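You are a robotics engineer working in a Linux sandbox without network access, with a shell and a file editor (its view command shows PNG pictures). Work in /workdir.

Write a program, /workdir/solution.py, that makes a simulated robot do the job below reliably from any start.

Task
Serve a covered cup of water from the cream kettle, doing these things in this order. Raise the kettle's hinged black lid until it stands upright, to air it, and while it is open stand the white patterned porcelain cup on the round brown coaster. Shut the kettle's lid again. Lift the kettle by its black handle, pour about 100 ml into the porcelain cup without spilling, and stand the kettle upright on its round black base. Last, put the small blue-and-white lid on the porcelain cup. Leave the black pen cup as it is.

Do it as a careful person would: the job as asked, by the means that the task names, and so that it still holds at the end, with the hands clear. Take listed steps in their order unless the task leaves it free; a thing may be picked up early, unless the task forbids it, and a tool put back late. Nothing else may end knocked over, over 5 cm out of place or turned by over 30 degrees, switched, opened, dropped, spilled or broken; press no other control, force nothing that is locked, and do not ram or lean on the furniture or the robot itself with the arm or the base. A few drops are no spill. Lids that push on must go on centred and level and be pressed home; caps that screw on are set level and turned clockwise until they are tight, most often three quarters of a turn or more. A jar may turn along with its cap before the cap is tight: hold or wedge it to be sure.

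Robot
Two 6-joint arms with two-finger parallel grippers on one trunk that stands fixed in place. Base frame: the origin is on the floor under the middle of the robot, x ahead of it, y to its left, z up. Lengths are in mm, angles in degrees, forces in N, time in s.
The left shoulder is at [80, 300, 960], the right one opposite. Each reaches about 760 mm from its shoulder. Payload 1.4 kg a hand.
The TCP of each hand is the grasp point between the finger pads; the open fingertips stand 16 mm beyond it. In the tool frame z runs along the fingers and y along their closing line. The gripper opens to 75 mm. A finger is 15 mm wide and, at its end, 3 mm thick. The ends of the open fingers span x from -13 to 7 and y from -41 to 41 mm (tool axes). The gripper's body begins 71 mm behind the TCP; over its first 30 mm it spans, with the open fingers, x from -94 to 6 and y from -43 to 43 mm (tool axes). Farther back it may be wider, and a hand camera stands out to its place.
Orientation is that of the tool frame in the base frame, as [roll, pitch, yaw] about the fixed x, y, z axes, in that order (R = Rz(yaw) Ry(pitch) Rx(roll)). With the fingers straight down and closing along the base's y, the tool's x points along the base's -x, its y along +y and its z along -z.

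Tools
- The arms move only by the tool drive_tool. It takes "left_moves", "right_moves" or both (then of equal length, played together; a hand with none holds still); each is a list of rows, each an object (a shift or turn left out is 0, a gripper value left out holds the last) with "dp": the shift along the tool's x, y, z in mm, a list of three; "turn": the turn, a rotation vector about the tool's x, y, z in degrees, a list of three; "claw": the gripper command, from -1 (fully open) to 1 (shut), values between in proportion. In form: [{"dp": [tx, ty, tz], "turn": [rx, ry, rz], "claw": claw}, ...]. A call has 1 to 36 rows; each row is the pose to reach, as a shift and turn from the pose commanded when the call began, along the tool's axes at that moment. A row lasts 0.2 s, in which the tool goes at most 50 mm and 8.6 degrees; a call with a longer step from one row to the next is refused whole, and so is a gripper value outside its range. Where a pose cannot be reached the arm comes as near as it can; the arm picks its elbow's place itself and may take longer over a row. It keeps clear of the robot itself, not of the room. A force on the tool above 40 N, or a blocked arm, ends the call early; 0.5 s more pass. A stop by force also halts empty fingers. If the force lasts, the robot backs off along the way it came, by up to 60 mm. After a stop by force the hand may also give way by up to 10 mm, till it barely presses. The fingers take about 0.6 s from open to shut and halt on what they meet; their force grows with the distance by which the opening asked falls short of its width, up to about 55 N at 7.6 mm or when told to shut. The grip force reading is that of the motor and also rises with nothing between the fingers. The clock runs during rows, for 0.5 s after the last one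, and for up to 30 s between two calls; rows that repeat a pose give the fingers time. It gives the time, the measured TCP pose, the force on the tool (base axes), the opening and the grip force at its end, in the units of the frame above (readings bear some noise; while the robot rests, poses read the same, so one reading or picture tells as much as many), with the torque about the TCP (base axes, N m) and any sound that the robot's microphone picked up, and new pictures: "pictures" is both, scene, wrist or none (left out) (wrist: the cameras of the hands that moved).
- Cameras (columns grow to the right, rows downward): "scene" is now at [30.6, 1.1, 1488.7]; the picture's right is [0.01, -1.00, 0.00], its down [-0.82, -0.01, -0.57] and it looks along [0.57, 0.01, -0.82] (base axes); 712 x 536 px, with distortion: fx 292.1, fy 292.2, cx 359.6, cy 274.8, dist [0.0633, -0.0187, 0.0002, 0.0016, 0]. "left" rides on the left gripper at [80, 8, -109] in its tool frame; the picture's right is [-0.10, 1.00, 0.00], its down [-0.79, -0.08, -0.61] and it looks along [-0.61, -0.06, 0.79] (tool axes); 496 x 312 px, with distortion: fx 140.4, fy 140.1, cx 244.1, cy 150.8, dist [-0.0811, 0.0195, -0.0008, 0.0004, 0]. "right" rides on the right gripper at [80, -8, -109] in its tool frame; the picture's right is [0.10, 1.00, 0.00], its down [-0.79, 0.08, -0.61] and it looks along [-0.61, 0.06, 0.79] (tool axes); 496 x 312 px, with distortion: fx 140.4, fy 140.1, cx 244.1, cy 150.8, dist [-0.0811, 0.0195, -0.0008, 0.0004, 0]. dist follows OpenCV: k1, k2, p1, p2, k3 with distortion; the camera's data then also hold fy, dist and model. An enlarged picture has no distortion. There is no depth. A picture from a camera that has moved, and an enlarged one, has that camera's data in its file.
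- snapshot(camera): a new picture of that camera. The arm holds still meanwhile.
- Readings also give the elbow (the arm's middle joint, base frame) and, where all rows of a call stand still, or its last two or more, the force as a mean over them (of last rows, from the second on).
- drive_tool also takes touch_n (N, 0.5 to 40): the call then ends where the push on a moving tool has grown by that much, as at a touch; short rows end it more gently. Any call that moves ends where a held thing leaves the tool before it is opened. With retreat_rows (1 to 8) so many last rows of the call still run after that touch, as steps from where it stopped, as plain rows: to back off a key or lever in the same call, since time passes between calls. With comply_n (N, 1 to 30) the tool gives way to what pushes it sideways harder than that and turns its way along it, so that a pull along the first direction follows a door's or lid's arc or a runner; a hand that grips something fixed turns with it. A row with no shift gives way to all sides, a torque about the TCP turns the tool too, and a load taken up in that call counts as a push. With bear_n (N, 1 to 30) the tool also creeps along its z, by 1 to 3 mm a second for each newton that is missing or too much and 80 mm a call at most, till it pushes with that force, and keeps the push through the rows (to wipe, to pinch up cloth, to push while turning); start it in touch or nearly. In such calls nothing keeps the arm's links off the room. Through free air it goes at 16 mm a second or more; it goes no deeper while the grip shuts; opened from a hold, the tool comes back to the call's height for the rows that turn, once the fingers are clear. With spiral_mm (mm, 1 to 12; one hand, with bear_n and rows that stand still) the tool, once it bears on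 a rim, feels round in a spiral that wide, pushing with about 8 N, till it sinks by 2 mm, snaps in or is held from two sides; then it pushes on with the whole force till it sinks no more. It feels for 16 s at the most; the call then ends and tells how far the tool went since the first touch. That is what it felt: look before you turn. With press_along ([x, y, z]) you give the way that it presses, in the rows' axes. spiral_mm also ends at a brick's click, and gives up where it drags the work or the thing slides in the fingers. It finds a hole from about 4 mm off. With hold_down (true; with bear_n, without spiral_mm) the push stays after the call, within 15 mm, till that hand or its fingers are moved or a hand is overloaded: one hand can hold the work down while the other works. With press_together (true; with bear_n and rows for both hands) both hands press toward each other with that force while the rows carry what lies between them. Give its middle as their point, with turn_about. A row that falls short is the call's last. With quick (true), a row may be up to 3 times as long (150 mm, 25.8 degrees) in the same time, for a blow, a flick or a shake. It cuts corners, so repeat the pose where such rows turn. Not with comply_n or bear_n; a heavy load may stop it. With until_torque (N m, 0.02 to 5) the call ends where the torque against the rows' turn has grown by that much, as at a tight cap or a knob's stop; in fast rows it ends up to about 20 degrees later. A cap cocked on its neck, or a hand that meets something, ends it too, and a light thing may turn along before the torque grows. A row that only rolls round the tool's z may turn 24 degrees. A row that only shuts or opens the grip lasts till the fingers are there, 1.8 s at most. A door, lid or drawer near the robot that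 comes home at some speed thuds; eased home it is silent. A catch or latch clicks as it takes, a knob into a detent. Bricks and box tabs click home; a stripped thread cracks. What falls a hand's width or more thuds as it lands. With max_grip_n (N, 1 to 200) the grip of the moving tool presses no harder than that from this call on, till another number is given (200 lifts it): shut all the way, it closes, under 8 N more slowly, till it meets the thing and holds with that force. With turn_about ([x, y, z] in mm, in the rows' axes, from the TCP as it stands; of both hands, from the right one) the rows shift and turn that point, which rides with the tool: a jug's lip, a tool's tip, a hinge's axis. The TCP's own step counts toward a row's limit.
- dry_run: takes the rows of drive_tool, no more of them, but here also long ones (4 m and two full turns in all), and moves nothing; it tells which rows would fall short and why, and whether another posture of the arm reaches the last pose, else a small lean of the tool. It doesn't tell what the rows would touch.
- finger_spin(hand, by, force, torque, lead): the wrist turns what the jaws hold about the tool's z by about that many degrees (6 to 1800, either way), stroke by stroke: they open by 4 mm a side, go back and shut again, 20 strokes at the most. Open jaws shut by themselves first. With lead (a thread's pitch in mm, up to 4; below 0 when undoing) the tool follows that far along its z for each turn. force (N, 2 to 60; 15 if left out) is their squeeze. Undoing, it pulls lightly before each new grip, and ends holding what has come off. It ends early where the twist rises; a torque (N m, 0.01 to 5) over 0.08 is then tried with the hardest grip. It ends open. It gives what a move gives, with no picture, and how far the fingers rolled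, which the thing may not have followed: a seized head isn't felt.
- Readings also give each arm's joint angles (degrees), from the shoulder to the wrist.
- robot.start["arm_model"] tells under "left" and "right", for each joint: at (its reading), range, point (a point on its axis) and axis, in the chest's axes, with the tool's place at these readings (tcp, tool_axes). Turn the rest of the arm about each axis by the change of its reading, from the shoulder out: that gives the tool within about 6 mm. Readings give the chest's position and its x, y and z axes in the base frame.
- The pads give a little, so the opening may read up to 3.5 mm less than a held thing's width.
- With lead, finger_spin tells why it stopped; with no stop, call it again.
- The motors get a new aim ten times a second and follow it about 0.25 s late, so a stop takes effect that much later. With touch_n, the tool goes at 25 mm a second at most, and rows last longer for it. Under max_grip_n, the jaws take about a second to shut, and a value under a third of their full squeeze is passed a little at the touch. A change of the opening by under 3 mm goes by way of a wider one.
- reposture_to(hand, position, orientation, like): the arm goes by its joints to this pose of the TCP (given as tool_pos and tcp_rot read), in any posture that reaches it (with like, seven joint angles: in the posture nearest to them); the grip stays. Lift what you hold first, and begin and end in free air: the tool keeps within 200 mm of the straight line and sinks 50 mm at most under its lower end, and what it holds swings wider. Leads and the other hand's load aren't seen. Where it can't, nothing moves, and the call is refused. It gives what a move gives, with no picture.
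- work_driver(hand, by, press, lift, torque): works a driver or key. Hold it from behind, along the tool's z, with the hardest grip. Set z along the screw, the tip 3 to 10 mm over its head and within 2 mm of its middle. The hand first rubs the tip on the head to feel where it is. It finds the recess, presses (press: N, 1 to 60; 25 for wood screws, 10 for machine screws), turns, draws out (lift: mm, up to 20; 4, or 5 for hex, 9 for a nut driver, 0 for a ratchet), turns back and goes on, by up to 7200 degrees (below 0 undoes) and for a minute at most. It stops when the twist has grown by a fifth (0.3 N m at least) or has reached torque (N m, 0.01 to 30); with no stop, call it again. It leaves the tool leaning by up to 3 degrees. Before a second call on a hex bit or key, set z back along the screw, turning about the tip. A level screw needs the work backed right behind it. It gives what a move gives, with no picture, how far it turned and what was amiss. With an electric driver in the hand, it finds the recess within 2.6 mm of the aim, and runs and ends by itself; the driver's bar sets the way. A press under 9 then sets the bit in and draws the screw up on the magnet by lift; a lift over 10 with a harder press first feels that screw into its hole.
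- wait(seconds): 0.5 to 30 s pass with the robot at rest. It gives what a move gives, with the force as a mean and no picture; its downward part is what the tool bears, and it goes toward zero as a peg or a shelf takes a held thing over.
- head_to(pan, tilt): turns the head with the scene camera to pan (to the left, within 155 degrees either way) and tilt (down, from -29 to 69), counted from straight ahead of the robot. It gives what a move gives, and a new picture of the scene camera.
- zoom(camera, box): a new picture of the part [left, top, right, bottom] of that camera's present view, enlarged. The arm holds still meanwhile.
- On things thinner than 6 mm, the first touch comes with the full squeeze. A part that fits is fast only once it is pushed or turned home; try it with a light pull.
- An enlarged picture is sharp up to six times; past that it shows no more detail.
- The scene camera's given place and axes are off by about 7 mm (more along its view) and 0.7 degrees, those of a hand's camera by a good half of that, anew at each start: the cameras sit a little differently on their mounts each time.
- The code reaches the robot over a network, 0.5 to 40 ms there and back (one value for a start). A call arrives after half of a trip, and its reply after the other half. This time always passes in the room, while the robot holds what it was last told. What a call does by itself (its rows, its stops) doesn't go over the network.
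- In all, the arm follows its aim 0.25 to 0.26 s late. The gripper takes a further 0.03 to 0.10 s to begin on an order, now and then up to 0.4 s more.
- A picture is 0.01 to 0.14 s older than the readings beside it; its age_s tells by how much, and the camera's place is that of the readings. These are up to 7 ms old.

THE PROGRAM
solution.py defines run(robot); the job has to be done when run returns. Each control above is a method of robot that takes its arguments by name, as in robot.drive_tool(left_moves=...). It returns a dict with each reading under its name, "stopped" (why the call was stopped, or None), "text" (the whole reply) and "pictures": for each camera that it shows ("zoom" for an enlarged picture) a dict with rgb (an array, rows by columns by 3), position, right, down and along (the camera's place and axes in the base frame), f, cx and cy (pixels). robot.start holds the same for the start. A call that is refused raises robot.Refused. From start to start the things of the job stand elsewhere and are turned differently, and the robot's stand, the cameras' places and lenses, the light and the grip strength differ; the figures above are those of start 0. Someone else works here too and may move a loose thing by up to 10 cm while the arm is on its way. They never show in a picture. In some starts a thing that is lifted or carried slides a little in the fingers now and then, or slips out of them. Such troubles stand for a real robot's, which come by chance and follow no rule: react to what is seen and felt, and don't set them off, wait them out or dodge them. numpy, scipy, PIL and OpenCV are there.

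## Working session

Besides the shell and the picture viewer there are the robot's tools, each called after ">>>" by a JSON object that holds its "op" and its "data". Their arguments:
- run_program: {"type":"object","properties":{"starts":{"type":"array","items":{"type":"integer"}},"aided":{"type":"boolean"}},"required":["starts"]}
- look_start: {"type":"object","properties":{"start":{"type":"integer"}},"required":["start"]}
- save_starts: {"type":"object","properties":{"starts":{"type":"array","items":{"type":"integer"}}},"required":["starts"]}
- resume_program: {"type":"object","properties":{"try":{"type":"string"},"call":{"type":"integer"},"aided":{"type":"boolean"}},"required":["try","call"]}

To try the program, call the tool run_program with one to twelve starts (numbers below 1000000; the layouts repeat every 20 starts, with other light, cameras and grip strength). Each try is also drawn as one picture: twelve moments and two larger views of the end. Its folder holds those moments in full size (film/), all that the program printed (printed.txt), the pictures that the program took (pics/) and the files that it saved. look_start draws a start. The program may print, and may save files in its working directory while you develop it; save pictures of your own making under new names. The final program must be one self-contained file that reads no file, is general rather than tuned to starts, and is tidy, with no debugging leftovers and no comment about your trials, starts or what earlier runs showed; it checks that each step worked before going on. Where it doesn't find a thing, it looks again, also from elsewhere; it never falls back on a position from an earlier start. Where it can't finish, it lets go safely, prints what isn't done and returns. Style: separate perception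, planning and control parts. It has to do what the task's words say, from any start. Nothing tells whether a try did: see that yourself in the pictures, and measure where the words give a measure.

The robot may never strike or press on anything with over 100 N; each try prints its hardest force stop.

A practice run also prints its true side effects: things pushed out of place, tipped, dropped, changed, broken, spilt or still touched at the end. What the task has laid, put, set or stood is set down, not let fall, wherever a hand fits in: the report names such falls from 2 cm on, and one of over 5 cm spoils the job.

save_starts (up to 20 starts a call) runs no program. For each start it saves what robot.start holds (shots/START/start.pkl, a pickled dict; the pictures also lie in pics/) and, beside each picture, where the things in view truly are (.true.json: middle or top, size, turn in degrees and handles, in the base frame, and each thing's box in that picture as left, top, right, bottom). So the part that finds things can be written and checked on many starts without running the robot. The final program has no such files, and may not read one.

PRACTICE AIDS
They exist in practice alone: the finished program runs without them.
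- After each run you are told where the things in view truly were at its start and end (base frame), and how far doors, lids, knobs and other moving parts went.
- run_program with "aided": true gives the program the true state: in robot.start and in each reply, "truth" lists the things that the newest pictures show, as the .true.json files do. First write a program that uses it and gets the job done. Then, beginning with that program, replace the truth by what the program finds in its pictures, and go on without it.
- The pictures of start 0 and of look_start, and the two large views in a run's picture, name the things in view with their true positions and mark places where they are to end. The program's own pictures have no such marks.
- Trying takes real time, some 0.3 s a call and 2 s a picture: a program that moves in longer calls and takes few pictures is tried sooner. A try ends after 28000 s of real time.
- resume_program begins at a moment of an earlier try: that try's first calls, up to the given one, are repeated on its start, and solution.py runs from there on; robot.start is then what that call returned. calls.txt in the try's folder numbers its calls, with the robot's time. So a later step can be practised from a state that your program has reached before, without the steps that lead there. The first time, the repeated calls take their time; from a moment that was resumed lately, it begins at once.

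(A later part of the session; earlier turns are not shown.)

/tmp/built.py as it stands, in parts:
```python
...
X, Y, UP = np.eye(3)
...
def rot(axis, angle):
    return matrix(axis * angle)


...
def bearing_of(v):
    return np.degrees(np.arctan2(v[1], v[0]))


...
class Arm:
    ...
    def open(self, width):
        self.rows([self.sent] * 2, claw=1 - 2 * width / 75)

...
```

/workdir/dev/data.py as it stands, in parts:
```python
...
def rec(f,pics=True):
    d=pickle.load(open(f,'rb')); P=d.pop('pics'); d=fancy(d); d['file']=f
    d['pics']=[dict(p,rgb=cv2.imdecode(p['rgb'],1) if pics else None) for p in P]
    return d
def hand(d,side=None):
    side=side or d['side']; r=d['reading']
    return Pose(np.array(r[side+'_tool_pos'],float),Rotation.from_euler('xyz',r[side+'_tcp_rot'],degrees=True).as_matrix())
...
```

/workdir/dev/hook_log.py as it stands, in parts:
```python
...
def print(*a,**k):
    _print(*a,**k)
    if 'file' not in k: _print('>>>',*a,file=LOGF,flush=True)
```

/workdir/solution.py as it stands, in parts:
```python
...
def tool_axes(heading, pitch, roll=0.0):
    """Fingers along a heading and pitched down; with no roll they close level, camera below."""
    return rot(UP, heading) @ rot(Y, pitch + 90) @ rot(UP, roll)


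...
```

View /workdir/pics/c.png

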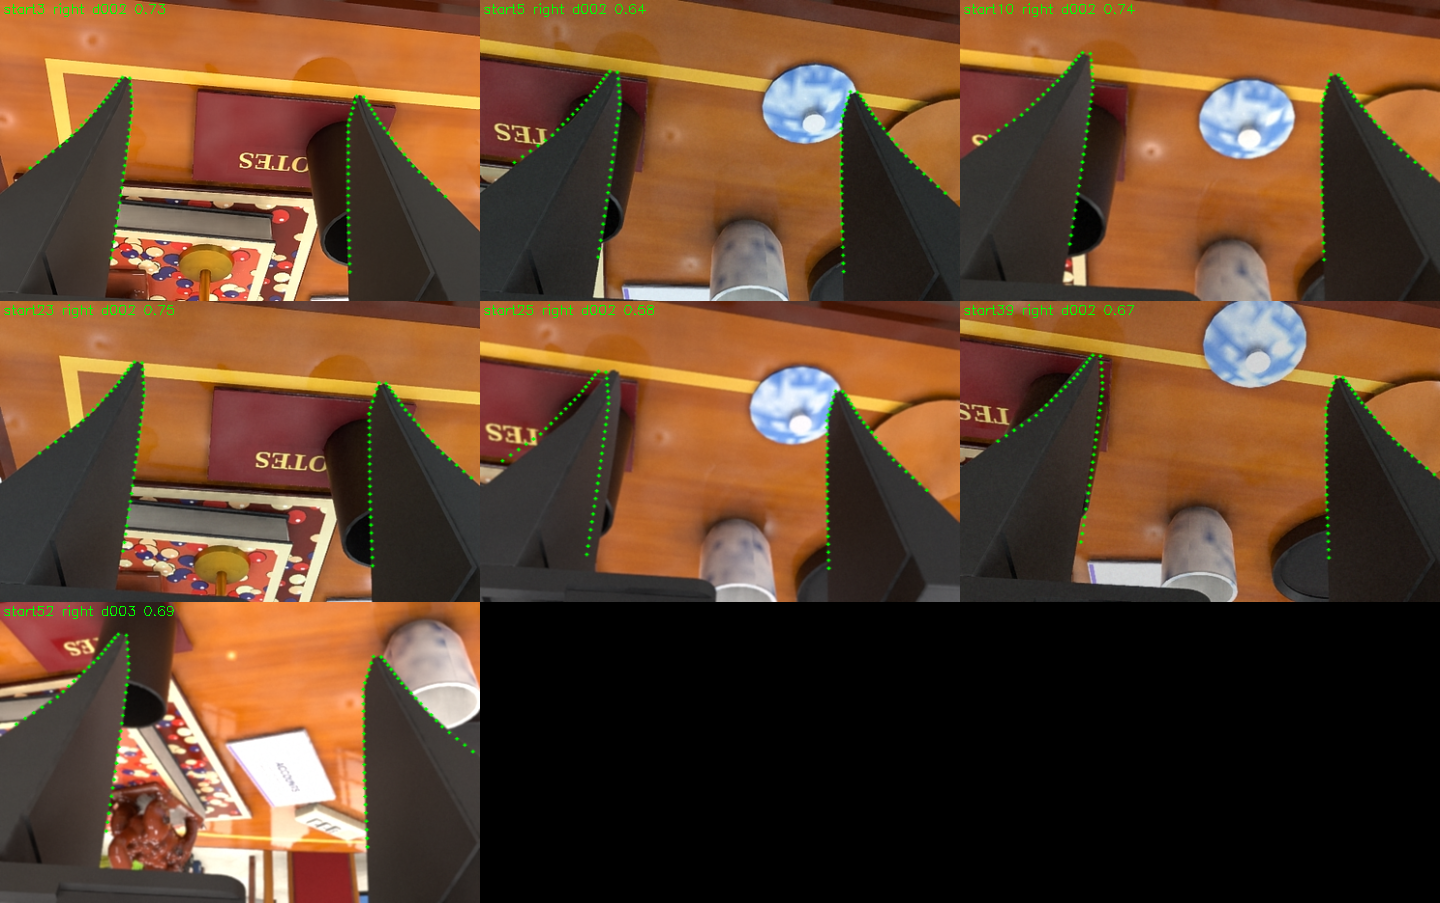

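```bash
cd /workdir; for s in 24 39; do echo == $s; grep -n -v "^    #" runs/040_start$s/log.txt | awk '/grip .* cup [01]/{f=1} f' | head -22 | cut -c1-170; done
```

```text
== 24
51:d023 69.5 grip right cup 0.90/0.81 tcp [  5.7 -33.3  76.8] turn [-0.3  0.7  0. ] w 6.5 0.0s 
52:d024 69.5 follow cup 0.91/0.80 err [-3.9 -9.   3.3] moved [ 0.5  1.3 -4.1] [-1.   0.7  0. ] tilt 0.9  0.1s 
53:d025 69.5 confirm coaster scene 0.99/1.00 at [549.2 -38.9 781.9] err [-0.8 -8.9  1.9] 0.1s 
55:d026 74.8 grip right cup 0.88/0.82 tcp [  5.8 -33.2  77.3] turn [ 0.1 -0.1 -0. ] w 6.5 0.0s 
56:d027 74.8 follow cup 0.87/0.77 err [-1.  -9.6  2.4] moved [ 4.  -6.5 -1.2] [-1.6  0.1 -0. ] tilt 1.7  0.1s 
57:d028 74.8 confirm coaster scene 0.97/0.78 at [549.4 -38.9 781.6] err [-0.6 -8.9  1.6] 0.1s 
58:d029 76.1 grip right cup 0.89/0.83 tcp [  5.6 -33.3  77.3] turn [ 0. -0. -0.] w 6.5 0.0s 
59:d030 76.1 follow cup 0.88/0.77 err [-0.6 -9.6  1.7] moved [ 0.4  0.  -0.6] [0. 0. 0.] tilt 1.7  0.1s 
60:d031 76.1 close_up right coaster 0.74/0.78 moved [ 0.5  2.2 -0.5] [-0.9  0.1  0. ] 0.0s 
62:d032 79.7 grip right cup 0.89/0.82 tcp [  5.7 -33.4  77.1] turn [ 0.1  0.1 -0. ] w 6.3 0.0s 
63:d033 79.7 follow cup 0.91/0.76 err [-0.1 -9.   1.6] moved [ 1.1 -0.2 -0.4] [-0.9  0.3  0. ] tilt 0.9  0.1s 
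64:d034 79.7 close_up right coaster 0.77/0.76 moved [ 0.8  2.3 -0.5] [-0.9  0.2  0. ] 0.0s 
74:d035 92.9 confirm kettle scene 0.72/1.00 at [663.  156.2 777.2] lid 80 err [  5.1 -10.3  -2.8] [-0.4 -0.4 -0.9] 0.3s 
75:d036 92.9 confirm cup scene 0.94/1.00 at [545.  -23.  789.6] err [-1.  -8.   2.1] 0.1s 
76:d037 92.9 confirm cup lid scene 0.98/1.00 at [ 497.1 -157.4  780.9] err [-2.9 -7.4  0.9] 0.1s 
77:d038 92.9 confirm coaster scene 0.97/0.78 at [549.2 -38.8 782.2] err [-0.8 -8.8  2.2] 0.1s 
78:d039 92.9 confirm base scene 0.77/0.85 at [749.4 -22.2 780.3] err [ -0.6 -12.2   0.3] 0.1s 
79:d040 92.9 confirm pen cup scene 0.72/1.00 at [ 567.1 -346.8  773.2] err [  2.1 -11.8  -6.8] 0.1s 
82:d041 101.1 confirm kettle scene 0.58/0.46 at [660.  156.5 779.5] lid 79 err [ 1.4 -9.8 -0.5] [-0.1 -0.1 -0.5] 0.2s 
83:d042 101.1 close_up left kettle 0.60/0.61 moved [-4.3 15.4  4.9] [-2.3 -0.  -2.4] 0.1s 
86:d043 104.0 close_up left kettle 0.57/0.62 moved [ 1.4 -1.1  1.1] [-0.1 -0.4  0.2] 0.1s 
88:d044 105.4 close_up left kettle 0.54/0.59 moved [-0.8 -1.   0.1] [0.2 0.1 1.1] 0.1s 
== 39
57:d023 77.0 grip right cup 0.79/0.97 tcp [-2.5 33.4 82.8] turn [-0.6 -2.   0.1] w 7.1 0.0s 
58:d024 77.0 follow cup 0.93/0.20 err [ 0.2  9.2 -0.1] moved [-2.2 -2.5 -2.3] [0.2 0.2 0. ] tilt 2.9  0.1s 
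59:d025 77.0 confirm coaster scene 0.99/1.00 at [551.1 -72.4 782.6] err [1.1 7.6 2.6] 0.1s 
61:d026 83.0 grip right cup 0.84/0.97 tcp [-2.3 33.9 82.4] turn [-0.3  0.4 -0. ] w 7.1 0.0s 
62:d027 83.0 follow cup 0.98/0.08 err [3.9 8.2 0.1] moved [2.2 3.7 1.5] [ 0.1 -0.4  0. ] tilt 0.9 IGNORED 0.1s 
63:d028 83.0 confirm coaster scene 0.99/0.51 at [550.3 -72.4 783.9] err [0.3 7.6 3.9] 0.1s 
64:d029 84.4 grip right cup 0.83/0.97 tcp [-2.2 33.9 82.4] turn [-0. -0. -0.] w 7.1 0.0s 
65:d030 84.4 follow cup 0.00/0.00 err [ 4.4 10.3 -0.1] moved [2.8 5.9 1.3] [0. 0. 0.] tilt 0.6 IGNORED 0.1s 
66:d031 84.4 close_up right coaster 0.90/0.45 moved [-1.2 -4.3 -4. ] [-0.3  0.6  0. ] 0.0s 
68:d032 88.2 grip right cup 0.85/0.97 tcp [-2.1 34.  82.3] turn [ 0.  -0.2  0. ] w 7.1 0.0s 
69:d033 88.2 follow cup 0.00/0.00 err [-547.    79.  -801.5] moved [-550.    73.1 -803.7] [  0.   -0.2 -19.4] tilt 0.0 IGNORED 0.0s 
70:d034 88.2 close_up right coaster 0.86/0.57 moved [ 3.  -0.8 -0.6] [-0.6  0.7 -0. ] 0.0s 
82:d035 104.4 confirm kettle scene 0.70/1.00 at [662.2 126.4 781.5] lid 81 err [2.5 7.8 1.5] [ 0.3 -0.   0.2] 0.3s 
83:d036 104.4 confirm cup scene 0.91/1.00 at [562.3 -69.4 790.7] err [0.3 7.6 3.2] 0.1s 
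84:d037 104.4 confirm cup lid scene 0.99/1.00 at [ 484.2 -233.7  777.8] err [ 2.2  8.3 -2.2] 0.1s 
85:d038 104.4 confirm coaster scene 0.99/0.79 at [551.3 -72.4 782.4] err [1.3 7.6 2.4] 0.1s 
86:d039 104.4 confirm base scene 0.72/0.78 at [753.4 -51.7 778.8] err [ 3.4  8.3 -1.2] 0.1s 
87:d040 104.4 confirm pen cup scene 0.62/1.00 at [ 574.2 -381.1  768.7] err [  9.2   3.9 -11.3] 0.1s 
90:d041 112.9 confirm kettle scene 0.57/0.49 at [660.5 126.1 782.3] lid 81 err [0.8 7.5 2.2] [0.3 0.1 0.5] 0.2s 
91:d042 112.9 close_up left kettle 0.72/0.62 moved [10.7 -4.5 -5.9] [ 2.2  1.7 -0. ] 0.2s 
95:d043 117.0 close_up left kettle 0.69/0.59 moved [ 0.3 -0.8 -0.3] [ 0.   0.  -0.3] 0.1s 
98:d044 119.7 close_up left kettle 0.72/0.59 moved [ 0.1 -0.4  0.1] [0.1 0.1 0.1] 0.1s 
```

```bash
cd /workdir; sed -n 54,73p runs/040_start24/log.txt | cut -c1-220; sed -n 67,81p runs/040_start39/log.txt | cut -c1-220; cat src/e_control.py
```

```text
    #65 72.8 driv r [568.3 -59.6 904.4] F [ 6.   2.3 -1.6] w 6.5 33.2  
d026 74.8 grip right cup 0.88/0.82 tcp [  5.8 -33.2  77.3] turn [ 0.1 -0.1 -0. ] w 6.5 0.0s 
d027 74.8 follow cup 0.87/0.77 err [-1.  -9.6  2.4] moved [ 4.  -6.5 -1.2] [-1.6  0.1 -0. ] tilt 1.7  0.1s 
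d028 74.8 confirm coaster scene 0.97/0.78 at [549.4 -38.9 781.6] err [-0.6 -8.9  1.6] 0.1s 
d029 76.1 grip right cup 0.89/0.83 tcp [  5.6 -33.3  77.3] turn [ 0. -0. -0.] w 6.5 0.0s 
d030 76.1 follow cup 0.88/0.77 err [-0.6 -9.6  1.7] moved [ 0.4  0.  -0.6] [0. 0. 0.] tilt 1.7  0.1s 
d031 76.1 close_up right coaster 0.74/0.78 moved [ 0.5  2.2 -0.5] [-0.9  0.1  0. ] 0.0s 
    #75 77.7 driv r [565.1 -54.3 894. ] F [ 0.2 -0.3 -0.4] w 6.5 33.0  
d032 79.7 grip right cup 0.89/0.82 tcp [  5.7 -33.4  77.1] turn [ 0.1  0.1 -0. ] w 6.3 0.0s 
d033 79.7 follow cup 0.91/0.76 err [-0.1 -9.   1.6] moved [ 1.1 -0.2 -0.4] [-0.9  0.3  0. ] tilt 0.9  0.1s 
d034 79.7 close_up right coaster 0.77/0.76 moved [ 0.8  2.3 -0.5] [-0.9  0.2  0. ] 0.0s 
    #81 81.0 driv r [563.4 -53.5 887.8] F [ 0.8  0.  -0.2] w 6.3 33.3  
    #83 82.8 repo r [563.1 -53.2 882.4] F [0.2 0.1 1.3] w 6.3 33.3   q [26.01, 38.96, 83.16, 13.98, 0.97, -2.15] lead [0.2, 0.06, -0.37, -1.77, 0.86, 0.34] W 2.2 goalerr [-0.4 -0.1 -0.2]
    #84 83.5 repo r [562.9 -52.3 878.6] F [1.  0.6 0.1] w 6.3 33.7   q [26.0, 39.3, 83.49, 13.33, 1.35, -2.24] lead [0.21, 0.02, -0.25, -1.86, 0.48, 0.42] W 2.2 goalerr [-0.6  0.8 -0. ]
    #85 84.3 repo r [563.7 -51.5 878.2] F [-0.7 -0.4  1.8] w 6.3 33.1   q [26.04, 39.38, 83.61, 12.82, 1.34, -2.2] lead [0.17, 0.24, 0.07, -2.1, 0.5, 0.38] W 2.2 goalerr [0.2 1.6 3.6]
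    #86 85.0 repo r [563.5 -51.9 877.4] F [ 1.8 -0.4  4.9] w 6.3 32.8   q [26.04, 39.36, 83.84, 12.61, 1.23, -2.2] lead [0.13, 0.87, 0.43, -0.41, 0.03, 0.23] W 0.0 goalerr [0.  1.2 2.8]
    #87 85.7 repo r [564.  -52.6 878.4] F [-3.3 -2.3  0.1] w 6.3 33.5   q [25.95, 39.32, 83.67, 12.82, 1.22, -2.18] lead [0.08, 0.05, 0.16, -0.21, 0.01, -0.01] W 0.0 goalerr [ 0.5 -0.7  1. ]
    #88 86.9 driv r [565.2 -53.7 879. ] F [ 0.7 -0.1  0.6] w 40.3 0.0  
    #89 88.8 driv r [540.1 -66.1 932.9] F [ 2.   1.7 -0.6] w 40.3 0.1  
    #90 92.9 driv r [ 240.2 -389.3 1030.8] F [ 2.1 -0.3  1.9] w 40.3 0.1  
    #81 86.1 driv r [535.4 -53.8 871.7] F [-0.8  0.1  0.9] w 7.1 36.6  
d032 88.2 grip right cup 0.85/0.97 tcp [-2.1 34.  82.3] turn [ 0.  -0.2  0. ] w 7.1 0.0s 
d033 88.2 follow cup 0.00/0.00 err [-547.    79.  -801.5] moved [-550.    73.1 -803.7] [  0.   -0.2 -19.4] tilt 0.0 IGNORED 0.0s 
d034 88.2 close_up right coaster 0.86/0.57 moved [ 3.  -0.8 -0.6] [-0.6  0.7 -0. ] 0.0s 
    #87 89.5 driv r [536.6 -54.8 863.1] F [-3.3 -2.1 -0.6] w 7.1 37.0  
    #89 91.7 driv r [541.4 -52.8 868.8] F [-1.9 -1.3 -1.1] w 7.1 37.0  
    #90 92.9 driv r [540.3 -53.4 867.5] F [-0.1  0.6  0.1] w 7.1 37.0  
    #91 93.6 repo r [540.2 -52.8 862.1] F [-1.7  0.2 -0.6] w 6.1 31.0   q [27.17, 32.37, 110.59, -21.89, -0.69, 3.5] lead [-0.31, -0.18, -0.5, -1.77, 0.21, -0.64] W 2.2 goalerr [0.8 1.3 0.1]
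    #92 94.4 repo r [541.5 -52.9 862.3] F [-1.9  0.4  1.1] w 5.8 28.3   q [27.07, 32.52, 110.56, -22.31, -0.62, 3.47] lead [-0.22, 0.21, -0.24, -2.12, 0.13, -0.61] W 2.2 goalerr [2.1 1.2 4.3]
    #93 95.1 repo r [543.2 -52.3 862.3] F [-1.8 -0.2  2.5] w 5.8 28.2   q [27.04, 32.81, 110.63, -23.29, -0.6, 3.5] lead [-0.18, 0.49, -0.11, -1.91, 0.12, -0.63] W 2.2 goalerr [3.8 1.8 8.3]
    #94 95.9 repo r [542.7 -52.2 861.6] F [-2.4 -0.6  2.5] w 5.8 28.3   q [27.09, 32.84, 110.68, -23.26, -0.65, 3.48] lead [-0.22, 1.06, 0.37, 0.71, 0.28, -0.27] W 0.0 goalerr [3.3 1.9 7.6]
    #95 96.6 repo r [542.5 -51.  862.1] F [-3.5 -0.7  0.5] w 5.8 28.0   q [27.21, 32.83, 110.65, -23.33, -0.66, 3.53] lead [-0.12, 0.01, 0.03, 0.06, 0.01, -0.05] W 0.0 goalerr [-0.2  1.2  0.5]
    #96 97.8 driv r [542.7 -51.5 862.3] F [-0.4  0.3  0. ] w 39.8 0.0  
    #97 99.7 driv r [517.2 -67.  913.1] F [ 2.9  1.1 -1.8] w 39.8 0.1  
    #98 104.4 driv r [ 239.7 -389.1 1030.7] F [ 1.9  1.  -1.3] w 39.8 0.1  
# ======================================================================================
# Control
# ======================================================================================

class Link:
    """The robot's calls, with the latest readings kept."""

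    def __init__(self, robot):
        self.robot, self.reading = robot, robot.start

    def call(self, name, **arguments):
        try:
            reply = getattr(self.robot, name)(**arguments)
        except self.robot.Refused as refusal:
            raise Trouble(f"{name} was refused: {refusal}") from None
        if "left_tool_pos" in reply:
            self.reading = reply
        return reply

    def hand(self, side):
        angles = self.reading[side + "_tcp_rot"]
        return Pose(np.array(self.reading[side + "_tool_pos"], float),
                    Rotation.from_euler("xyz", angles, degrees=True).as_matrix())

    def width(self, side):
        return self.reading[side + "_width"]


class Arm:
    """One arm. Its joints are springs with friction, so each command leads its goal by both."""

    FRICTION = np.array([0.18, 0.6, 0.38, 0.38, 0.2, 0.28])  # degrees of lead that keep a joint sliding
    BINDING = np.array([0, 0.14, 0.09, 0.05, 0.05, 0.05])  # more of that for each degree of sag
    SHOULDER_LEAD = 9.3  # degrees; with more lag than this the arm counts as blocked

    def __init__(self, link, side):
        self.link, self.side, self.chain = link, side, CHAINS[side]
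        self.goal = self.sent = self.pose
        self.sense, self.trim = np.zeros(6), np.zeros(6)
        self.weight, self.centre = 0.0, np.zeros(3)

    @property
    def pose(self):
        return self.link.hand(self.side)

    @property
    def joints(self):
        return self.chain.joints(self.pose)

    @property
    def width(self):
        return self.link.width(self.side)

    @property
    def laden(self):
        return self.weight > 5

    def sag(self, q):
        return self.chain.sag(q, self.weight, self.centre)

    def friction(self, q):
        return self.FRICTION + self.BINDING * abs(self.sag(q))

    def lead(self, q):
        return self.sag(q) + self.sense * self.friction(q)

    def reachable(self, goal):
        near = self.chain.nearest(goal)
        if self.chain.room(near) < -1 or near.gap(goal)[0] > 15:
            raise Trouble(f"the {self.side} arm does not reach")
        return near

    def aim(self, goal):
        """The command that takes the hand on to this goal."""
        goal = self.reachable(goal)
        q = self.chain.joints(goal)
        self.sense = np.clip(self.sense + 4 * (q - self.chain.joints(self.goal)) / self.FRICTION, -1, 1)
        self.goal = goal
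        return self.command(q + self.lead(q) + self.trim)

    def command(self, q):
        if self.laden:
            q = q + max(0, self.joints[1] - q[1] - self.SHOULDER_LEAD) * np.array([0, 1, 0, -1, 0, 0])
        low = np.maximum(self.chain.LOW + 0.3, [-999, -999, self.chain.BEND + 4, -999, -999, -999])
        return self.chain.pose(np.clip(q, low, self.chain.HIGH - 0.3))

    def jump(self, command):
        """Go by the joints. Unlike rows, this allows for the sag under a heavy load."""
        reply = self.link.call("reposture_to", hand=self.side, position=command.p.tolist(),
                               orientation=Rotation.from_matrix(command.R).as_euler("xyz", degrees=True).tolist())
        self.sent = command
        self.check(reply)

    def rows(self, commands, claw=None, **options):
        commands = subdivide([self.sent] + commands, 45, 8)
        for first in range(0, len(commands), 36):
            part = [self.sent.inverse() @ command for command in commands[first:first + 36]]
            moves = [{"dp": row.p.tolist(), "turn": turn_of(row.R).tolist()} for row in part]
            if claw is not None:
                moves = [dict(move, claw=claw) for move in moves]
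            reply = self.link.call("drive_tool", **{self.side + "_moves": moves}, **options)
            self.sent = (self.sent @ part[-1]).squared()
            self.check(reply)

    def check(self, reply):
        if reply["stopped"] or "out of reach" in reply["text"]:
            self.goal = self.sent = self.pose
            self.sense, self.trim = np.zeros(6), np.zeros(6)
            raise Trouble(reply["stopped"] or f"the {self.side} arm fell short")

    def send(self, commands):
        if self.laden:
            for command in commands:
                self.jump(command)
        else:
            self.rows(commands)

    def follow(self, way):
        """Along these poses, easing out at the end."""
        before = ([self.goal] + way)[-2]
        way = way[:-1] + [before.towards(way[-1], part) for part in (0.55, 0.85, 1)]
        self.send([self.aim(pose) for pose in way])

    def move(self, *stops, step=20, turn=5):
        self.follow(subdivide([self.goal, *stops], step, turn))

    def step(self, goal, learn=True):
        """One short step under load, in parts where the shoulder can't keep up or the arm would swing.

        From the joints that slid it learns what the load model misses."""
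        goal, part = self.reachable(goal), 0
        while part < 1:
            before, change = self.joints, self.chain.joints(goal) - self.chain.joints(self.goal)
            spare = np.clip(self.SHOULDER_LEAD - before[1] + self.chain.joints(self.sent)[1], 0.4, 3)
            part = 1 / np.ceil(max(1, -change[1] / spare, change[1] / 2.6, abs(change[2]) / 5.5))
            self.jump(self.aim(self.goal.towards(goal, part)))
            sliding = (self.joints - before) * self.sense > 0.12
            missed = self.chain.joints(self.sent) - self.joints - self.lead(self.joints) - self.trim
            self.trim = self.trim + 0.3 * learn * sliding * missed

    def settle(self):
        """Nudge the joints till the hand reads what it should, as nearly as their sticking and slipping allows."""
        goal, last = self.chain.joints(self.goal), np.inf
        for allowed in np.linspace(1.8, 3.0, 5) + self.laden:
            distance, angle = self.pose.gap(self.goal)
            if distance < allowed and angle < allowed / 2.5:
                break
            q, sent = self.joints, self.chain.joints(self.sent)
            push = np.sign(goal - q) * (abs(goal - q) > 0.12)
            sense, stuck = np.where(push != 0, push, self.sense), abs(q - last) < 0.08
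            nudge = abs(push) * (goal - q) + (0.8 * (sense - self.sense) + 0.3 * stuck * push) * self.friction(goal)
            self.sense, last = sense, q
            self.send([self.command(sent + part * nudge) for part in ((1,) if self.laden else (0.5, 1, 1))])
        if self.weight:
            self.trim = self.chain.joints(self.sent) - self.joints - self.lead(self.joints)

    def reach(self, *stops, **options):
        self.move(*stops, **options)
        self.settle()

    def bear(self, weight, centre=None, sink=0.0):
        """Take up a load, or hand it back to its support, without moving it."""
        self.centre = self.centre if centre is None else centre
        start, trim, goal = self.weight, self.trim, self.goal
        count = int(abs(weight - start) / 3) + 1
        for part in np.arange(1, count + 1) / count:
            self.weight, self.trim = start + part * (weight - start), (1 - part) * trim
            self.jump(self.aim(goal.shifted(-part * sink * UP)))

    def relax(self):
        """Rest where the hand is now."""
        self.goal, self.weight = self.pose, 0.0
        self.sense, self.trim = np.zeros(6), np.zeros(6)
        self.jump(self.goal)

    def rest(self):
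        """Give the arm and the fingers time to come to rest."""
        for _ in range(4):
            width = self.width
            self.link.call("wait", seconds=0.5)
            if abs(self.width - width) < 0.5:
                break

    def open(self, width):
        self.rows([self.sent] * 2, claw=1 - 2 * width / 75)

    def shut(self, force):
        """With no lead left in the joints, lest the hand creep on."""
        self.sense = np.zeros(6)
        self.rows([self.pose])
        self.rows([self.sent] * 2, claw=1.0, max_grip_n=force)
```

```bash
cd /workdir; cat > /tmp/t.py <<'EOF'
exec(open('/workdir/dev/data.py').read())
for run in sorted(glob.glob('/workdir/runs/0[34][049]_start*')):
    last=None;out=[]
    fs=sorted(glob.glob(run+'/d*.pkl'))
    # last coaster close-up and the next confirm of cup
    idx=[i for i,f in enumerate(fs) if 'close_up' in f and rec(f,False)['args'][1]=='coaster']
    if not idx: continue
    a=rec(fs[idx[-1]],False); 
    b=next((d for d in (rec(f,False) for f in fs[idx[-1]:idx[-1]+6]) if d['kind']=='confirm' and d['args'][0]=='cup'),None)
    if b is None: continue
    e=rec(fs[-1],False)
    h=hand(a,a['args'][0]); c=a['truth']['coaster'].p
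    R=rot(UP,bearing_of(h.R[:,2]))
    print(run[-11:],a['args'][0][0],'pitch %.0f'%np.degrees(np.arcsin(-h.R[2,2])),'hover',(a['truth']['cup'].p-c)@R,'tilt',a['truth']['cup tilt'],'after',(b['truth']['cup'].p-c)@R,'end',(e['truth']['cup'].p-e['truth']['coaster'].p)@R, 'side %.0f'%((a['truth']['cup'].p-h.p)@R)[1])
EOF
python /tmp/t.py
```

```text
/034_start0 r pitch 29 hover [ 0.9 -0.4 22.5] tilt 2 after [6.2 1.6 7.5] end [6.2 1.6 7.5] side -34
034_start10 r pitch 30 hover [ 1.7  1.4 23.5] tilt 1 after [ 5.4 -0.1  7.5] end [ 5.4 -0.1  7.5] side -39
034_start14 r pitch 28 hover [ 4.1  7.  16.5] tilt 11 after [12.2  5.7  7.5] end [12.2  5.7  7.5] side -21
034_start15 r pitch 62 hover [-1.   0.2 22.5] tilt 0 after [0.2 1.  7.5] end [0.2 1.  7.5] side -34
034_start16 r pitch 36 hover [ 0.3  1.  22.5] tilt 1 after [ 5.1 -0.6  7.5] end [ 6.  -0.9  7.5] side -28
034_start17 r pitch 40 hover [-3.9  1.4 18.5] tilt 2 after [6.4 0.5 7.5] end [6.4 0.5 7.5] side -45
/034_start2 r pitch 40 hover [-0.6  1.3 21.5] tilt 1 after [ 3.8 -1.3  7.5] end [ 3.8 -1.3  7.5] side -36
/034_start4 r pitch 45 hover [ 1.3 -1.8 22.5] tilt 0 after [1.8 1.3 7.5] end [1.8 1.3 7.5] side -43
/034_start8 l pitch 44 hover [-0.2  1.  21.5] tilt 2 after [ 4.4 -1.   7.5] end [ 4.4 -1.   7.5] side -32
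/034_start9 r pitch 22 hover [ 2.2  0.2 23.5] tilt 1 after [4.4 0.5 7.5] end [4.4 0.5 7.5] side 32
039_start23 l pitch 42 hover [ 0.4  2.2 21.5] tilt 2 after [4.8 1.5 7.5] end [4.8 1.5 7.5] side -31
039_start27 r pitch 25 hover [-0.7  2.1 20.5] tilt 0 after [2.8 1.4 7.5] end [2.8 1.4 7.5] side 35
039_start28 l pitch 42 hover [ 2.   0.4 23.5] tilt 1 after [ 4.1 -0.1  7.5] end [ 4.1 -0.1  7.5] side -31
039_start32 r pitch 57 hover [ 0.   0.  22.5] tilt 0 after [1.2 0.8 7.5] end [1.2 0.8 7.5] side 33
040_start21 r pitch 28 hover [ 3.2  4.3 25.5] tilt 1 after [3.2 0.2 7.5] end [ 2.9 -0.8  7.5] side -29
040_start24 r pitch 46 hover [ 1.8 -0.9 22.5] tilt 0 after [ 3.3 15.2  7.5] end [ 3.7 16.1  7.5] side 27
040_start25 r pitch 42 hover [ 1.8  1.4 19.5] tilt 1 after [ 4.  -0.8  7.5] end [ 4.  -0.8  7.5] side -37
040_start34 r pitch 27 hover [ 0.4  0.9 21.5] tilt 1 after [4.9 1.2 7.5] end [4.9 1.2 7.5] side 39
040_start35 r pitch 53 hover [ 0.2  1.  20.5] tilt 0 after [5.1 0.1 7.5] end [ 6.1 -0.1  7.5] side -33
040_start38 r pitch 23 hover [-0.2  2.2 22.5] tilt 1 after [3.5 0.7 7.5] end [3.5 0.7 7.5] side 30
040_start39 r pitch 31 hover [-2.2  2.2 21.5] tilt 2 after [12.1 -2.7  7.5] end [12.1 -2.7  7.5] side -28
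040_start47 r pitch 24 hover [-0.   1.4 22.5] tilt 0 after [3.5 2.2 7.5] end [3.5 2.2 7.5] side -34
040_start48 l pitch 43 hover [ 2.   0.4 21.5] tilt 2 after [ 4.1 -0.1  7.5] end [ 4.1 -0.1  7.5] side -34
040_start52 r pitch 57 hover [ 1.  -0.2 22.5] tilt 0 after [1.2 0.8 7.5] end [1.2 0.8 7.5] side 32
```

```bash
cd /workdir; cat src/d_planning.py
```

```text
# ======================================================================================
# Planning
# ======================================================================================

PARKED = {side: Pose(np.array([240.0, 390.0 * chain.sign, 1030.0]), tool_axes(20 * chain.sign, 70))
          for side, chain in CHAINS.items()}
LOOKOUTS = {side: Pose(np.array([500.0, 340.0 * chain.sign, 1100.0]), tool_axes(-40 * chain.sign, 45))
            for side, chain in CHAINS.items()}
TRUNK = (0, 0, 130, 2000)
LOW_CARRY, KETTLE_CARRY = (20, 35, 60, 110, 135), (46, 75, 125)  # heights to choose from

# An option is (margin, cost, plan). To hand over is to stand the kettle down for the other arm to take it on.
NO_WAY, HAND_OVER = (-100, 0, None), (30, 25, None)


class Room:
    """What one arm has to keep clear of."""

    def __init__(self, scene, side, target=None, held=None):
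        self.side, self.chain, self.held = side, CHAINS[side], held
        self.wrist_sag = 18 if held == "kettle" else 0  # degrees of the joint's range that the load takes up
        other = PARKED[other_side(side)].p
        posts = [(TRUNK, None), ((other[0] - 20, other[1], 100, 2000), None)]
        for name, pose in scene.things.items():
            raised = OPEN_LID_POSTS if name == "kettle" and scene.lid_angle > 10 else []
            for x, y, radius, height in POSTS[name] + raised if name != held else []:
                centre = pose.at([x, y, height])
                posts.append(((centre[0], centre[1], radius, centre[2]), name))
        self.posts = np.array([post for post, _ in posts], float)
        self.others = self.posts[[name is None or name != target for _, name in posts]]

    @staticmethod
    def gap(shape, posts):
        across = apart(shape[:, None], posts[None]) - posts[:, 2]
        above = shape[:, 2:3] - posts[:, 3]
        gaps = np.where((across > 0) & (above > 0), np.hypot(across, above), np.maximum(across, above))
        return (gaps - shape[:, 3:]).min(initial=np.inf)

    def margin(self, hand, load=None):
        """The least room (mm) to the arm's limits and to the things around; load is the held thing's pose."""
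        joints, reach = self.chain.solve(hand)
        reach = min(reach, 8 * (joints[3] - self.chain.LOW[3] - self.wrist_sag))
        if reach < 0:
            return reach - 100
        body = arm_balls(self.side, hand)
        tips = np.vstack([placed(hand, FINGERS)] + ([placed(load, BALLS[self.held])] if load else []))
        return min(3 + reach / 1.5, (body[:, 2] - body[:, 3]).min() - DESK,
                   self.gap(body[body[:, 0] > 170], self.posts), self.gap(tips, self.others))

    def least(self, poses, hand_for=None):
        """The least margin at these poses: of the hand or, with hand_for, of the thing that it holds."""
        least = np.inf
        for pose in poses:
            least = min(least, self.margin(hand_for(pose), pose) if hand_for else self.margin(pose))
            if least < 0:
                break
        return least


def merit(option):
    """The margin counts up to 30 mm, its first half twice, and the cost is taken off."""
    return min(option[0], 30) + min(option[0] - 15, 0) - option[1]


def first_of(options):
    """The option with the most merit among those that leave some room."""
    return max((option for option in options if option[0] > 3), key=merit, default=NO_WAY)


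def best(options, what):
    option = first_of(options)
    if option is NO_WAY:
        raise Trouble(f"there is no way to {what}")
    return option[2]


def free_way(room, start, end):
    """A way for the empty hand, even in the joints, with a high stop if need be."""
    def through(stops):
        way = []
        for a, b in zip(stops, stops[1:]):
            qa, qb = room.chain.joints(a), room.chain.joints(b)
            count = int(max(a.gap(b)[0] / 30, abs(qb - qa).max() / 5)) + 1
            way += [room.chain.pose(qa + (qb - qa) * (i + 1) / count) for i in range(count)]
        return way

    def raised(pose, rise, pull):
        return pose.shifted(rise * UP - pull * flat(bearing_of(pose.p - room.chain.root)))

    wanted = min(30, room.margin(start), room.margin(end)) - 3
    found = []
    for rise, pull in sorted(product((0, 60, 130, 200), (0, 70, 140)), key=sum):
        high = [raised(start, rise, pull), raised(end, rise, pull)]
        for stops in [high[:1], high[1:], high] if rise + pull else [[]]:
            if all(room.chain.room(stop) > 0 for stop in stops):
                way = through([start] + stops + [end])
                found.append((room.least(way), way))
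                if found[-1][0] >= wanted:
                    return way
    return max(found, key=lambda option: option[0])[1]


def carry_way(room, name, start, end, hand_for):
    """Poses of a held thing from start to end: upright, as low as may be, and round what is in the way."""
    across, heights = flat(bearing_of(end.p - start.p) + 90), KETTLE_CARRY if name == "kettle" else LOW_CARRY
    swerves, options = (0, 40, -40, 80, -80, 130, -130, 200, -200), []
    for cost, height, first, second in sorted((h / 4 + (abs(a) + abs(b) + abs(a - b)) / 80, h, a, b)
                                              for h, a, b in product(heights, swerves, swerves)):
        if merit(first_of(options)) > 30 - cost:
            break
        a, b = (pose.shifted((max(DESK + height, start.p[2], end.p[2]) - pose.p[2]) * UP) for pose in (start, end))
        stops = [start, a, a.towards(b, 0.25).shifted(first * across), a.towards(b, 0.75).shifted(second * across), b, end]
        if name == "kettle":
            cost += max(overreach(room.side, stop) - overreach(room.side, end) for stop in stops[2:]) / 3
        options.append((room.least(subdivide(stops[1:-1], 30, 10), hand_for), cost, stops))
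    return best(options, f"carry the {name}")


def overreach(side, kettle):
    """How much farther out the kettle is than the shoulder can raise it with ease."""
    return max(0, apart(kettle.p, CHAINS[side].root) - 670)


def lift_goal(room, name, start, hand_for):
    """Where a thing is first lifted to. From afar the kettle is drawn in as well, as far as there is room."""
    if name != "kettle":
        return start.shifted(LOW_CARRY[0] * UP)
    inward = overreach(room.side, start) * flat(bearing_of(room.chain.root - start.p))
    part = next((part for part in (1, 0.7, 0.4) if room.least([start.shifted(part * inward)], hand_for) > 10), 0)
    return start.shifted(part * inward + KETTLE_CARRY[0] * UP)


class Grasp(NamedTuple):
    side: str
    grip: Pose  # the hand in the thing's frame
    approach: np.ndarray  # from there to where the hand waits, in the hand's frame
    target: str
    turn: np.ndarray = np.eye(3)  # that a round thing is to have where it is set down

    def is_like(self, other):
        return (self.side, self.target) == (other.side, other.target) and self.grip.gap(other.grip)[1] < 9

    def at(self, thing):
        return thing @ self.grip

    def before(self, thing):
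        return self.at(thing) @ Pose(self.approach)


def within_reach(grasp, planned, seen):
    """The hand at the grasp on the thing as it is seen; turned as seen too, as far as the arm allows."""
    aligned = grasp.at(seen)
    plain = Pose(aligned.p, grasp.at(planned).R)
    hands = [aligned.towards(plain, part) for part in (0, 0.5, 1)]
    hands += [plain.turned(rot(unit(np.cross(plain.R[:, 2], UP)), rise), plain.p) for rise in (3, 6)]
    return max(hands, key=lambda hand: min(CHAINS[grasp.side].room(hand), 8))


def knob_grasps(scene):
    """Take the knob of the kettle's lid from the side, so that the hand mostly rolls with the lid."""
    kettle, options = scene.things["kettle"], []
    for side, hand, slant, pitch in product(SIDES, (1, -1), range(-30, 31, 5), (2, 6, 15)):
        room = Room(scene._replace(lid_angle=0), side, "kettle")
        grip = Pose(KNOB + (pitch / 5 - 3) * UP, tool_axes(-hand * (90 - slant), pitch)).backed(4)
        grasp = Grasp(side, grip, 15 * grip.R[2] - 60 * UP, "kettle lid")
        lids = [lid_pose(kettle, angle) for angle in (0, 30, 60, LID_OPEN + 3)]
        margin = room.least([grasp.at(lid) for lid in lids] + [grasp.before(lid) for lid in lids[::3]])
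        cost = abs(slant) / 5 + pitch / 5 + max(strain(side, grasp.at(lid)) for lid in lids[::3])
        options.append((margin, cost, grasp))
    return options


def strain(side, hand):
    """A cost for a bent wrist and a long reach."""
    joints, room = CHAINS[side].solve(hand)
    return abs(joints[4]) / 20 + apart(hand.p, CHAINS[side].root) / 200 + max(0, 25 - room)


def transfer_grasps(scene, name, grips, approach):
    """Grasps that take a round thing to its seat; it may be turned about the upright on the way."""
    thing, goal, options = Pose(scene.things[name].p), scene.seat(name), []
    for side in SIDES:
        pick, place = Room(scene, side, name), Room(scene, side, scene.under(goal, name), name)
        root = CHAINS[side].root
        for grip, cost in grips:
            def choose(room, point):
                choices = []
                for turn in range(-45, 46, 15):
                    R = rot(UP, bearing_of(point - root) + turn)
                    hand = Pose(point, R) @ grip
                    margin = room.least([hand, hand @ Pose(approach(grip)), hand.shifted(45 * UP)])
                    choices.append((min(margin, 30) - abs(turn) / 10, margin, R))
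                return max(choices, key=lambda choice: choice[0])
            first, last = choose(pick, thing.p), choose(place, goal)
            grasp = Grasp(side, Pose(np.zeros(3), first[2]) @ grip, approach(grip), name, last[2] @ first[2].T)
            margin = min(first[1], last[1])
            cost += min(margin, 30) - min(first[0], last[0]) + strain(side, grasp.at(thing))
            options.append((margin, cost, grasp))
    return options


def cup_grasps(scene):
    """Pinch the cup's wall at its rim, since the cup is wider than the gripper opens."""
    grips = []
    for pitch, hand in product((25, 30, 35, 42, 50, 60), (1, -1)):
        depth = min(6, pitch / 2 - 12)
        point = np.array([0, hand * (CUP_RADIUS + CUP_BORE) / 2, CUP_HEIGHT - depth])
        grips.append((Pose(point, tool_axes(0, pitch)), (60 - pitch) / 3))
    return transfer_grasps(scene, "cup", grips, lambda grip: 35 * grip.R[2] - 35 * UP)


def cup_lid_grasps(scene):
    """Take the cup's lid by its knob with the fingertips."""
    grips = []
    for pitch in (35, 45, 55, 68):
        R = tool_axes(0, pitch)
        grips.append((Pose(CUP_LID_HEIGHT * UP - R @ [-3, 0, 6], R), (68 - pitch) / 4))
    return transfer_grasps(scene, "cup lid", grips, lambda grip: 15 * grip.R[2] - 30 * UP)


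class Pour(NamedTuple):
    """A way to tip the kettle over a cup. While it is tipped, it swings round the cup on to its bearing."""
    cup: Pose
    bearing: float
    swing: float = 0.0
    lookout: Pose = None  # where the free hand watches from if the head can't

    def at(self, tilt):
        """The kettle's pose: the lip nears the cup as the foot comes up behind."""
        bearing = self.bearing + np.interp(tilt, (0, 60), (self.swing, 0))
        R = rot(UP, bearing) @ rot(Y, tilt)
        lip = self.cup.p - np.interp(tilt, (0, 30, 60, 72), (75, 62, 26, 16)) * flat(bearing)
        lip[2] = max(self.cup.p[2] + CUP_HEIGHT + 26, DESK + 52 + LIP[2] * cos(tilt))
        return Pose(lip - R @ LIP, R)


def pourer_balls(side, hand, kettle):
    return np.vstack([arm_balls(side, hand), placed(hand, FINGERS), placed(kettle, BALLS["kettle"])])


def commanded_balls(side, hand, kettle):
    """The robot keeps its arms apart by their commands, and the command of a laden arm lies well above it."""
    chain, q = CHAINS[side], CHAINS[side].joints(hand)
    command = chain.pose(q + 1.1 * chain.sag(q, KETTLE_WEIGHT, hand.inverse().at(kettle.at(KETTLE_CENTRE))))
    return np.vstack([arm_balls(side, command), placed(command, FINGERS)])


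def view_into_cup(eye, cup, shape):
    """How much of the cup's far wall is seen past these balls, from 0 to 1."""
    wall = cup.p + CUP_BORE * flat(bearing_of(cup.p - eye) + np.arange(-50, 51, 10)) + 45 * UP
    return 1 - hidden(eye, wall, shape + (0, 0, 0, 6)).mean()


def pour_options(scene, side, hand_for):
    room, cup = Room(scene, side, "cup", "kettle"), scene.things["cup"]
    for bearing in range(-180, 180, 10):
        pours = [Pour(cup, bearing, swing) for swing in range(-45, 46, 15)]
        tipped = room.least(map(pours[0].at, (84, 60, 94)), hand_for)
        if tipped > 3:
            kettle = pours[0].at(84)
            blind = max(0, 0.7 - view_into_cup(scene.eye, cup, pourer_balls(side, hand_for(kettle), kettle)))
            cost = 12 * blind + 2 * strain(side, hand_for(kettle))
            yield first_of((min(tipped, room.least(map(pour.at, (0, 15, 30, 45)), hand_for)),
                            cost + abs(pour.swing) / 8, pour) for pour in pours)


def stand_options(scene, side, hand_for):
    room = Room(scene, side, "base", "kettle")
    for bearing in range(-180, 180, 10):
        kettle = Pose(scene.seat("kettle"), rot(UP, bearing))
        hand = hand_for(kettle)
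        margin = min(room.least([kettle, kettle.shifted(45 * UP)], hand_for), room.margin(hand.backed(85)))
        yield margin, strain(side, hand) - min(room.chain.room(hand), 70) / 10, kettle


def lookout_options(scene, side, screen, taken):
    """Poses from which the free hand's camera looks into the cup, past the balls in screen and clear of those taken."""
    room, cup = Room(scene, side), scene.things["cup"]
    axes = np.array([tool_axes(bearing_of(cup.p - room.chain.root) + turn, pitch, roll) for turn, pitch, roll
                     in product(range(-60, 61, 20), range(10, 80, 15), range(-100, 101, 20))])
    for bearing, slope, distance in product(range(0, 360, 10), (48, 54), (230, 280, 340)):
        sight = -cos(slope) * flat(bearing) - sin(slope) * UP
        eye = cup.p + CUP_HEIGHT * UP - distance * sight
        view = view_into_cup(eye, cup, screen)
        x, y, z = (sight @ axes).T
        for R in axes[(view > 0.7) & (-0.35 * z < x) & (x < -0.05 * z) & (abs(y) < z)]:
            hand = Pose(eye - R @ camera_mount(side), R)
            margin = room.margin(hand)
            if margin > 3:
                shape = np.vstack([arm_balls(side, hand), placed(hand, FINGERS)])
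                gap = (cdist(shape[:, :3], taken[:, :3]) - shape[:, 3:] - taken[:, 3]).min()
                yield min(margin, gap - 20), distance / 30 + 8 * abs(sight @ R[:, 1]) + 20 * (1 - view), hand


def watched(scene, side, hand_for, option):
    """This option to pour, with the free hand to watch the cup where the kettle screens it from the head."""
    margin, cost, pour = option
    poses = [pour.at(tilt) for tilt in (84, 70, 55, 40, 20, 0)]
    screen = pourer_balls(side, hand_for(poses[0]), poses[0])
    if view_into_cup(scene.eye, pour.cup, screen) > 0.6:
        return option
    taken = np.vstack([shape(side, hand_for(pose), pose) for pose in poses for shape in (pourer_balls, commanded_balls)])
    room, price, lookout = first_of(lookout_options(scene.having("kettle", poses[-1]), other_side(side), screen, taken))
    return min(margin, room), cost + price, pour._replace(lookout=lookout)


def best_pour(scene, side, hand_for):
    chosen = NO_WAY
    for option in sorted(pour_options(scene, side, hand_for), key=merit, reverse=True):
        if merit(option) > merit(chosen):
            chosen = first_of([chosen, watched(scene, side, hand_for, option)])
    return chosen


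def handle_grasps(scene, pour):
    """Take the handle's top bar from the side, one finger under it, so that nothing hangs on friction."""
    kettle, options = scene.things["kettle"], []
    for side, hand, slant in product(SIDES, (1, -1), (2, 12)):
        grip = Pose(TOP_BAR, tool_axes(-hand * (90 - slant), 0, hand * 90)).backed(slant / 3 - 1.5)
        grasp = Grasp(side, grip, -85 * UP, "kettle")
        margin = Room(scene, side, "kettle").least([grasp.at(kettle), grasp.before(kettle)])
        if margin < 0:
            continue
        cost = slant / 2 + strain(side, grasp.at(kettle)) + 2 * max(0, overreach(side, kettle) - 75)
        stand = first_of(stand_options(scene, side, grasp.at)) if "base" in scene.things else NO_WAY
        later = [best_pour(scene, side, grasp.at), first_of([stand, HAND_OVER])] if pour else [stand]
        for room, price, _ in later:
            margin, cost = min(margin, room), cost + price
        options.append((margin, cost, grasp))
    return options
```

```bash
cd /workdir; sed -n 84,92p runs/040_start24/calls.txt | cut -c1-330; ls runs/040_start24/film; cat dev/ed.py; cat build.sh; cat src/a_geometry.py | head -120
```

```text
84 83.5 s reposture_to
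85 84.3 s reposture_to
86 85.0 s reposture_to
87 85.7 s reposture_to
88 86.9 s drive_tool
89 88.8 s drive_tool
90 92.9 s drive_tool
91 92.9 s zoom
92 93.2 s zoom
00_0s.png
01_15s.png
02_43s.png
03_61s.png
04_79s.png
05_107s.png
06_130s.png
07_165s.png
08_194s.png
09_227s.png
10_280s.png
11_326s.png
def sub(p,a,b,cnt=1):
    s=open(p).read(); assert s.count(a)>=1,(p,a); open(p,'w').write(s.replace(a,b) if cnt==0 else s.replace(a,b,cnt))
def between(p,a,b,new):
    s=open(p).read(); i=s.index(a); j=s.index(b,i) if b else len(s); open(p,'w').write(s[:i]+new+s[j:])
#!/bin/bash
cd /workdir; cat src/*.py > solution.py
for h in "$@"; do cat dev/hook_$h.py >> solution.py; done
"""Serve a covered cup of water from the kettle.

The parts, in order: geometry, the known shapes, perception, planning, control, and the job itself.
Lengths are in mm, angles in degrees and forces in N, in the robot's base frame unless noted.
"""
from collections import Counter
from contextlib import suppress
from itertools import product
from typing import Callable, NamedTuple

import cv2
import numpy as np
from scipy.spatial.distance import cdist
from scipy.spatial.transform import Rotation


class Trouble(Exception):
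    """A step did not go as planned."""


# ======================================================================================
# Geometry
# ======================================================================================

X, Y, UP = np.eye(3)
SIDES = ("left", "right")
norm = np.linalg.norm


def other_side(side):
    return SIDES[1 - SIDES.index(side)]


def unit(v):
    return v / norm(v, axis=-1, keepdims=True)


def matrix(turn):
    return cv2.Rodrigues(np.radians(np.asarray(turn, float)))[0]


def turn_of(R):
    return Rotation.from_matrix(R).as_rotvec(degrees=True)


def rot(axis, angle):
    return matrix(axis * angle)


def sin(angle):
    return np.sin(np.radians(angle))


def cos(angle):
    return np.cos(np.radians(angle))


def flat(bearing):
    """Level unit vectors at these bearings."""
    return np.stack([cos(bearing), sin(bearing), np.zeros(np.shape(bearing))], -1)


def bearing_of(v):
    return np.degrees(np.arctan2(v[1], v[0]))


def angle_between(a, b):
    return np.degrees(np.arccos(np.clip(a @ b, -1, 1)))


def apart(a, b):
    """Level distance between two points."""
    return norm((a - b)[..., :2], axis=-1)


class Pose(NamedTuple):
    p: np.ndarray
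    R: np.ndarray = np.eye(3)

    def __matmul__(self, other):
        return Pose(self.at(other.p), self.R @ other.R)

    def at(self, points):
        return np.asarray(points, float) @ self.R.T + self.p

    def inverse(self):
        return Pose(-self.R.T @ self.p, self.R.T)

    def shifted(self, shift):
        return Pose(self.p + shift, self.R)

    def backed(self, distance):
        return self.shifted(-distance * self.R[:, 2])

    def turned(self, R, centre):
        return Pose(centre + R @ (self.p - centre), R @ self.R)

    def gap(self, other):
        """Distance and angle to another pose."""
        return norm(other.p - self.p), norm(turn_of(other.R @ self.R.T))

    def towards(self, other, part):
        turn = turn_of(other.R @ self.R.T)
        return Pose(self.p + part * (other.p - self.p), matrix(part * turn) @ self.R)

    def squared(self):
        """With the rounding errors taken out of its axes."""
        return Pose(self.p, matrix(turn_of(self.R)))

    def upright(self):
        return Pose(self.p, rot(UP, bearing_of(self.R[:, 1]) - 90))


def subdivide(poses, step, turn):
    """The way through these poses, without the first, in steps of limited length and angle."""
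    way = []
    for a, b in zip(poses, poses[1:]):
        distance, angle = a.gap(b)
        count = int(max(distance / step, angle / turn)) + 1
        way += [a.towards(b, (i + 1) / count) for i in range(count)]
```

```bash
cd /workdir; cat src/*.py > solution.py; cat >> solution.py <<'EOF'

def run(robot):
    def show(tag,r):
        t={x['name']:x for x in r['truth']}.get('porcelain cup')
        print(tag,t and (t['centre'],t.get('tilt')),r.get('right_tool_pos'),r.get('right_width'))
    show('start',robot.drive_tool(right_moves=[{}],pictures='both'))
    show('open',robot.drive_tool(right_moves=[{'claw':1-80/75}]*2,pictures='both'))
    R=tool_axes(0,46); d=35*R[2]-35*UP
    for k in range(4):
        show('back',robot.drive_tool(right_moves=[{'dp':(d/4).tolist()}],pictures='both'))
EOF
```

```text
(no output)
```

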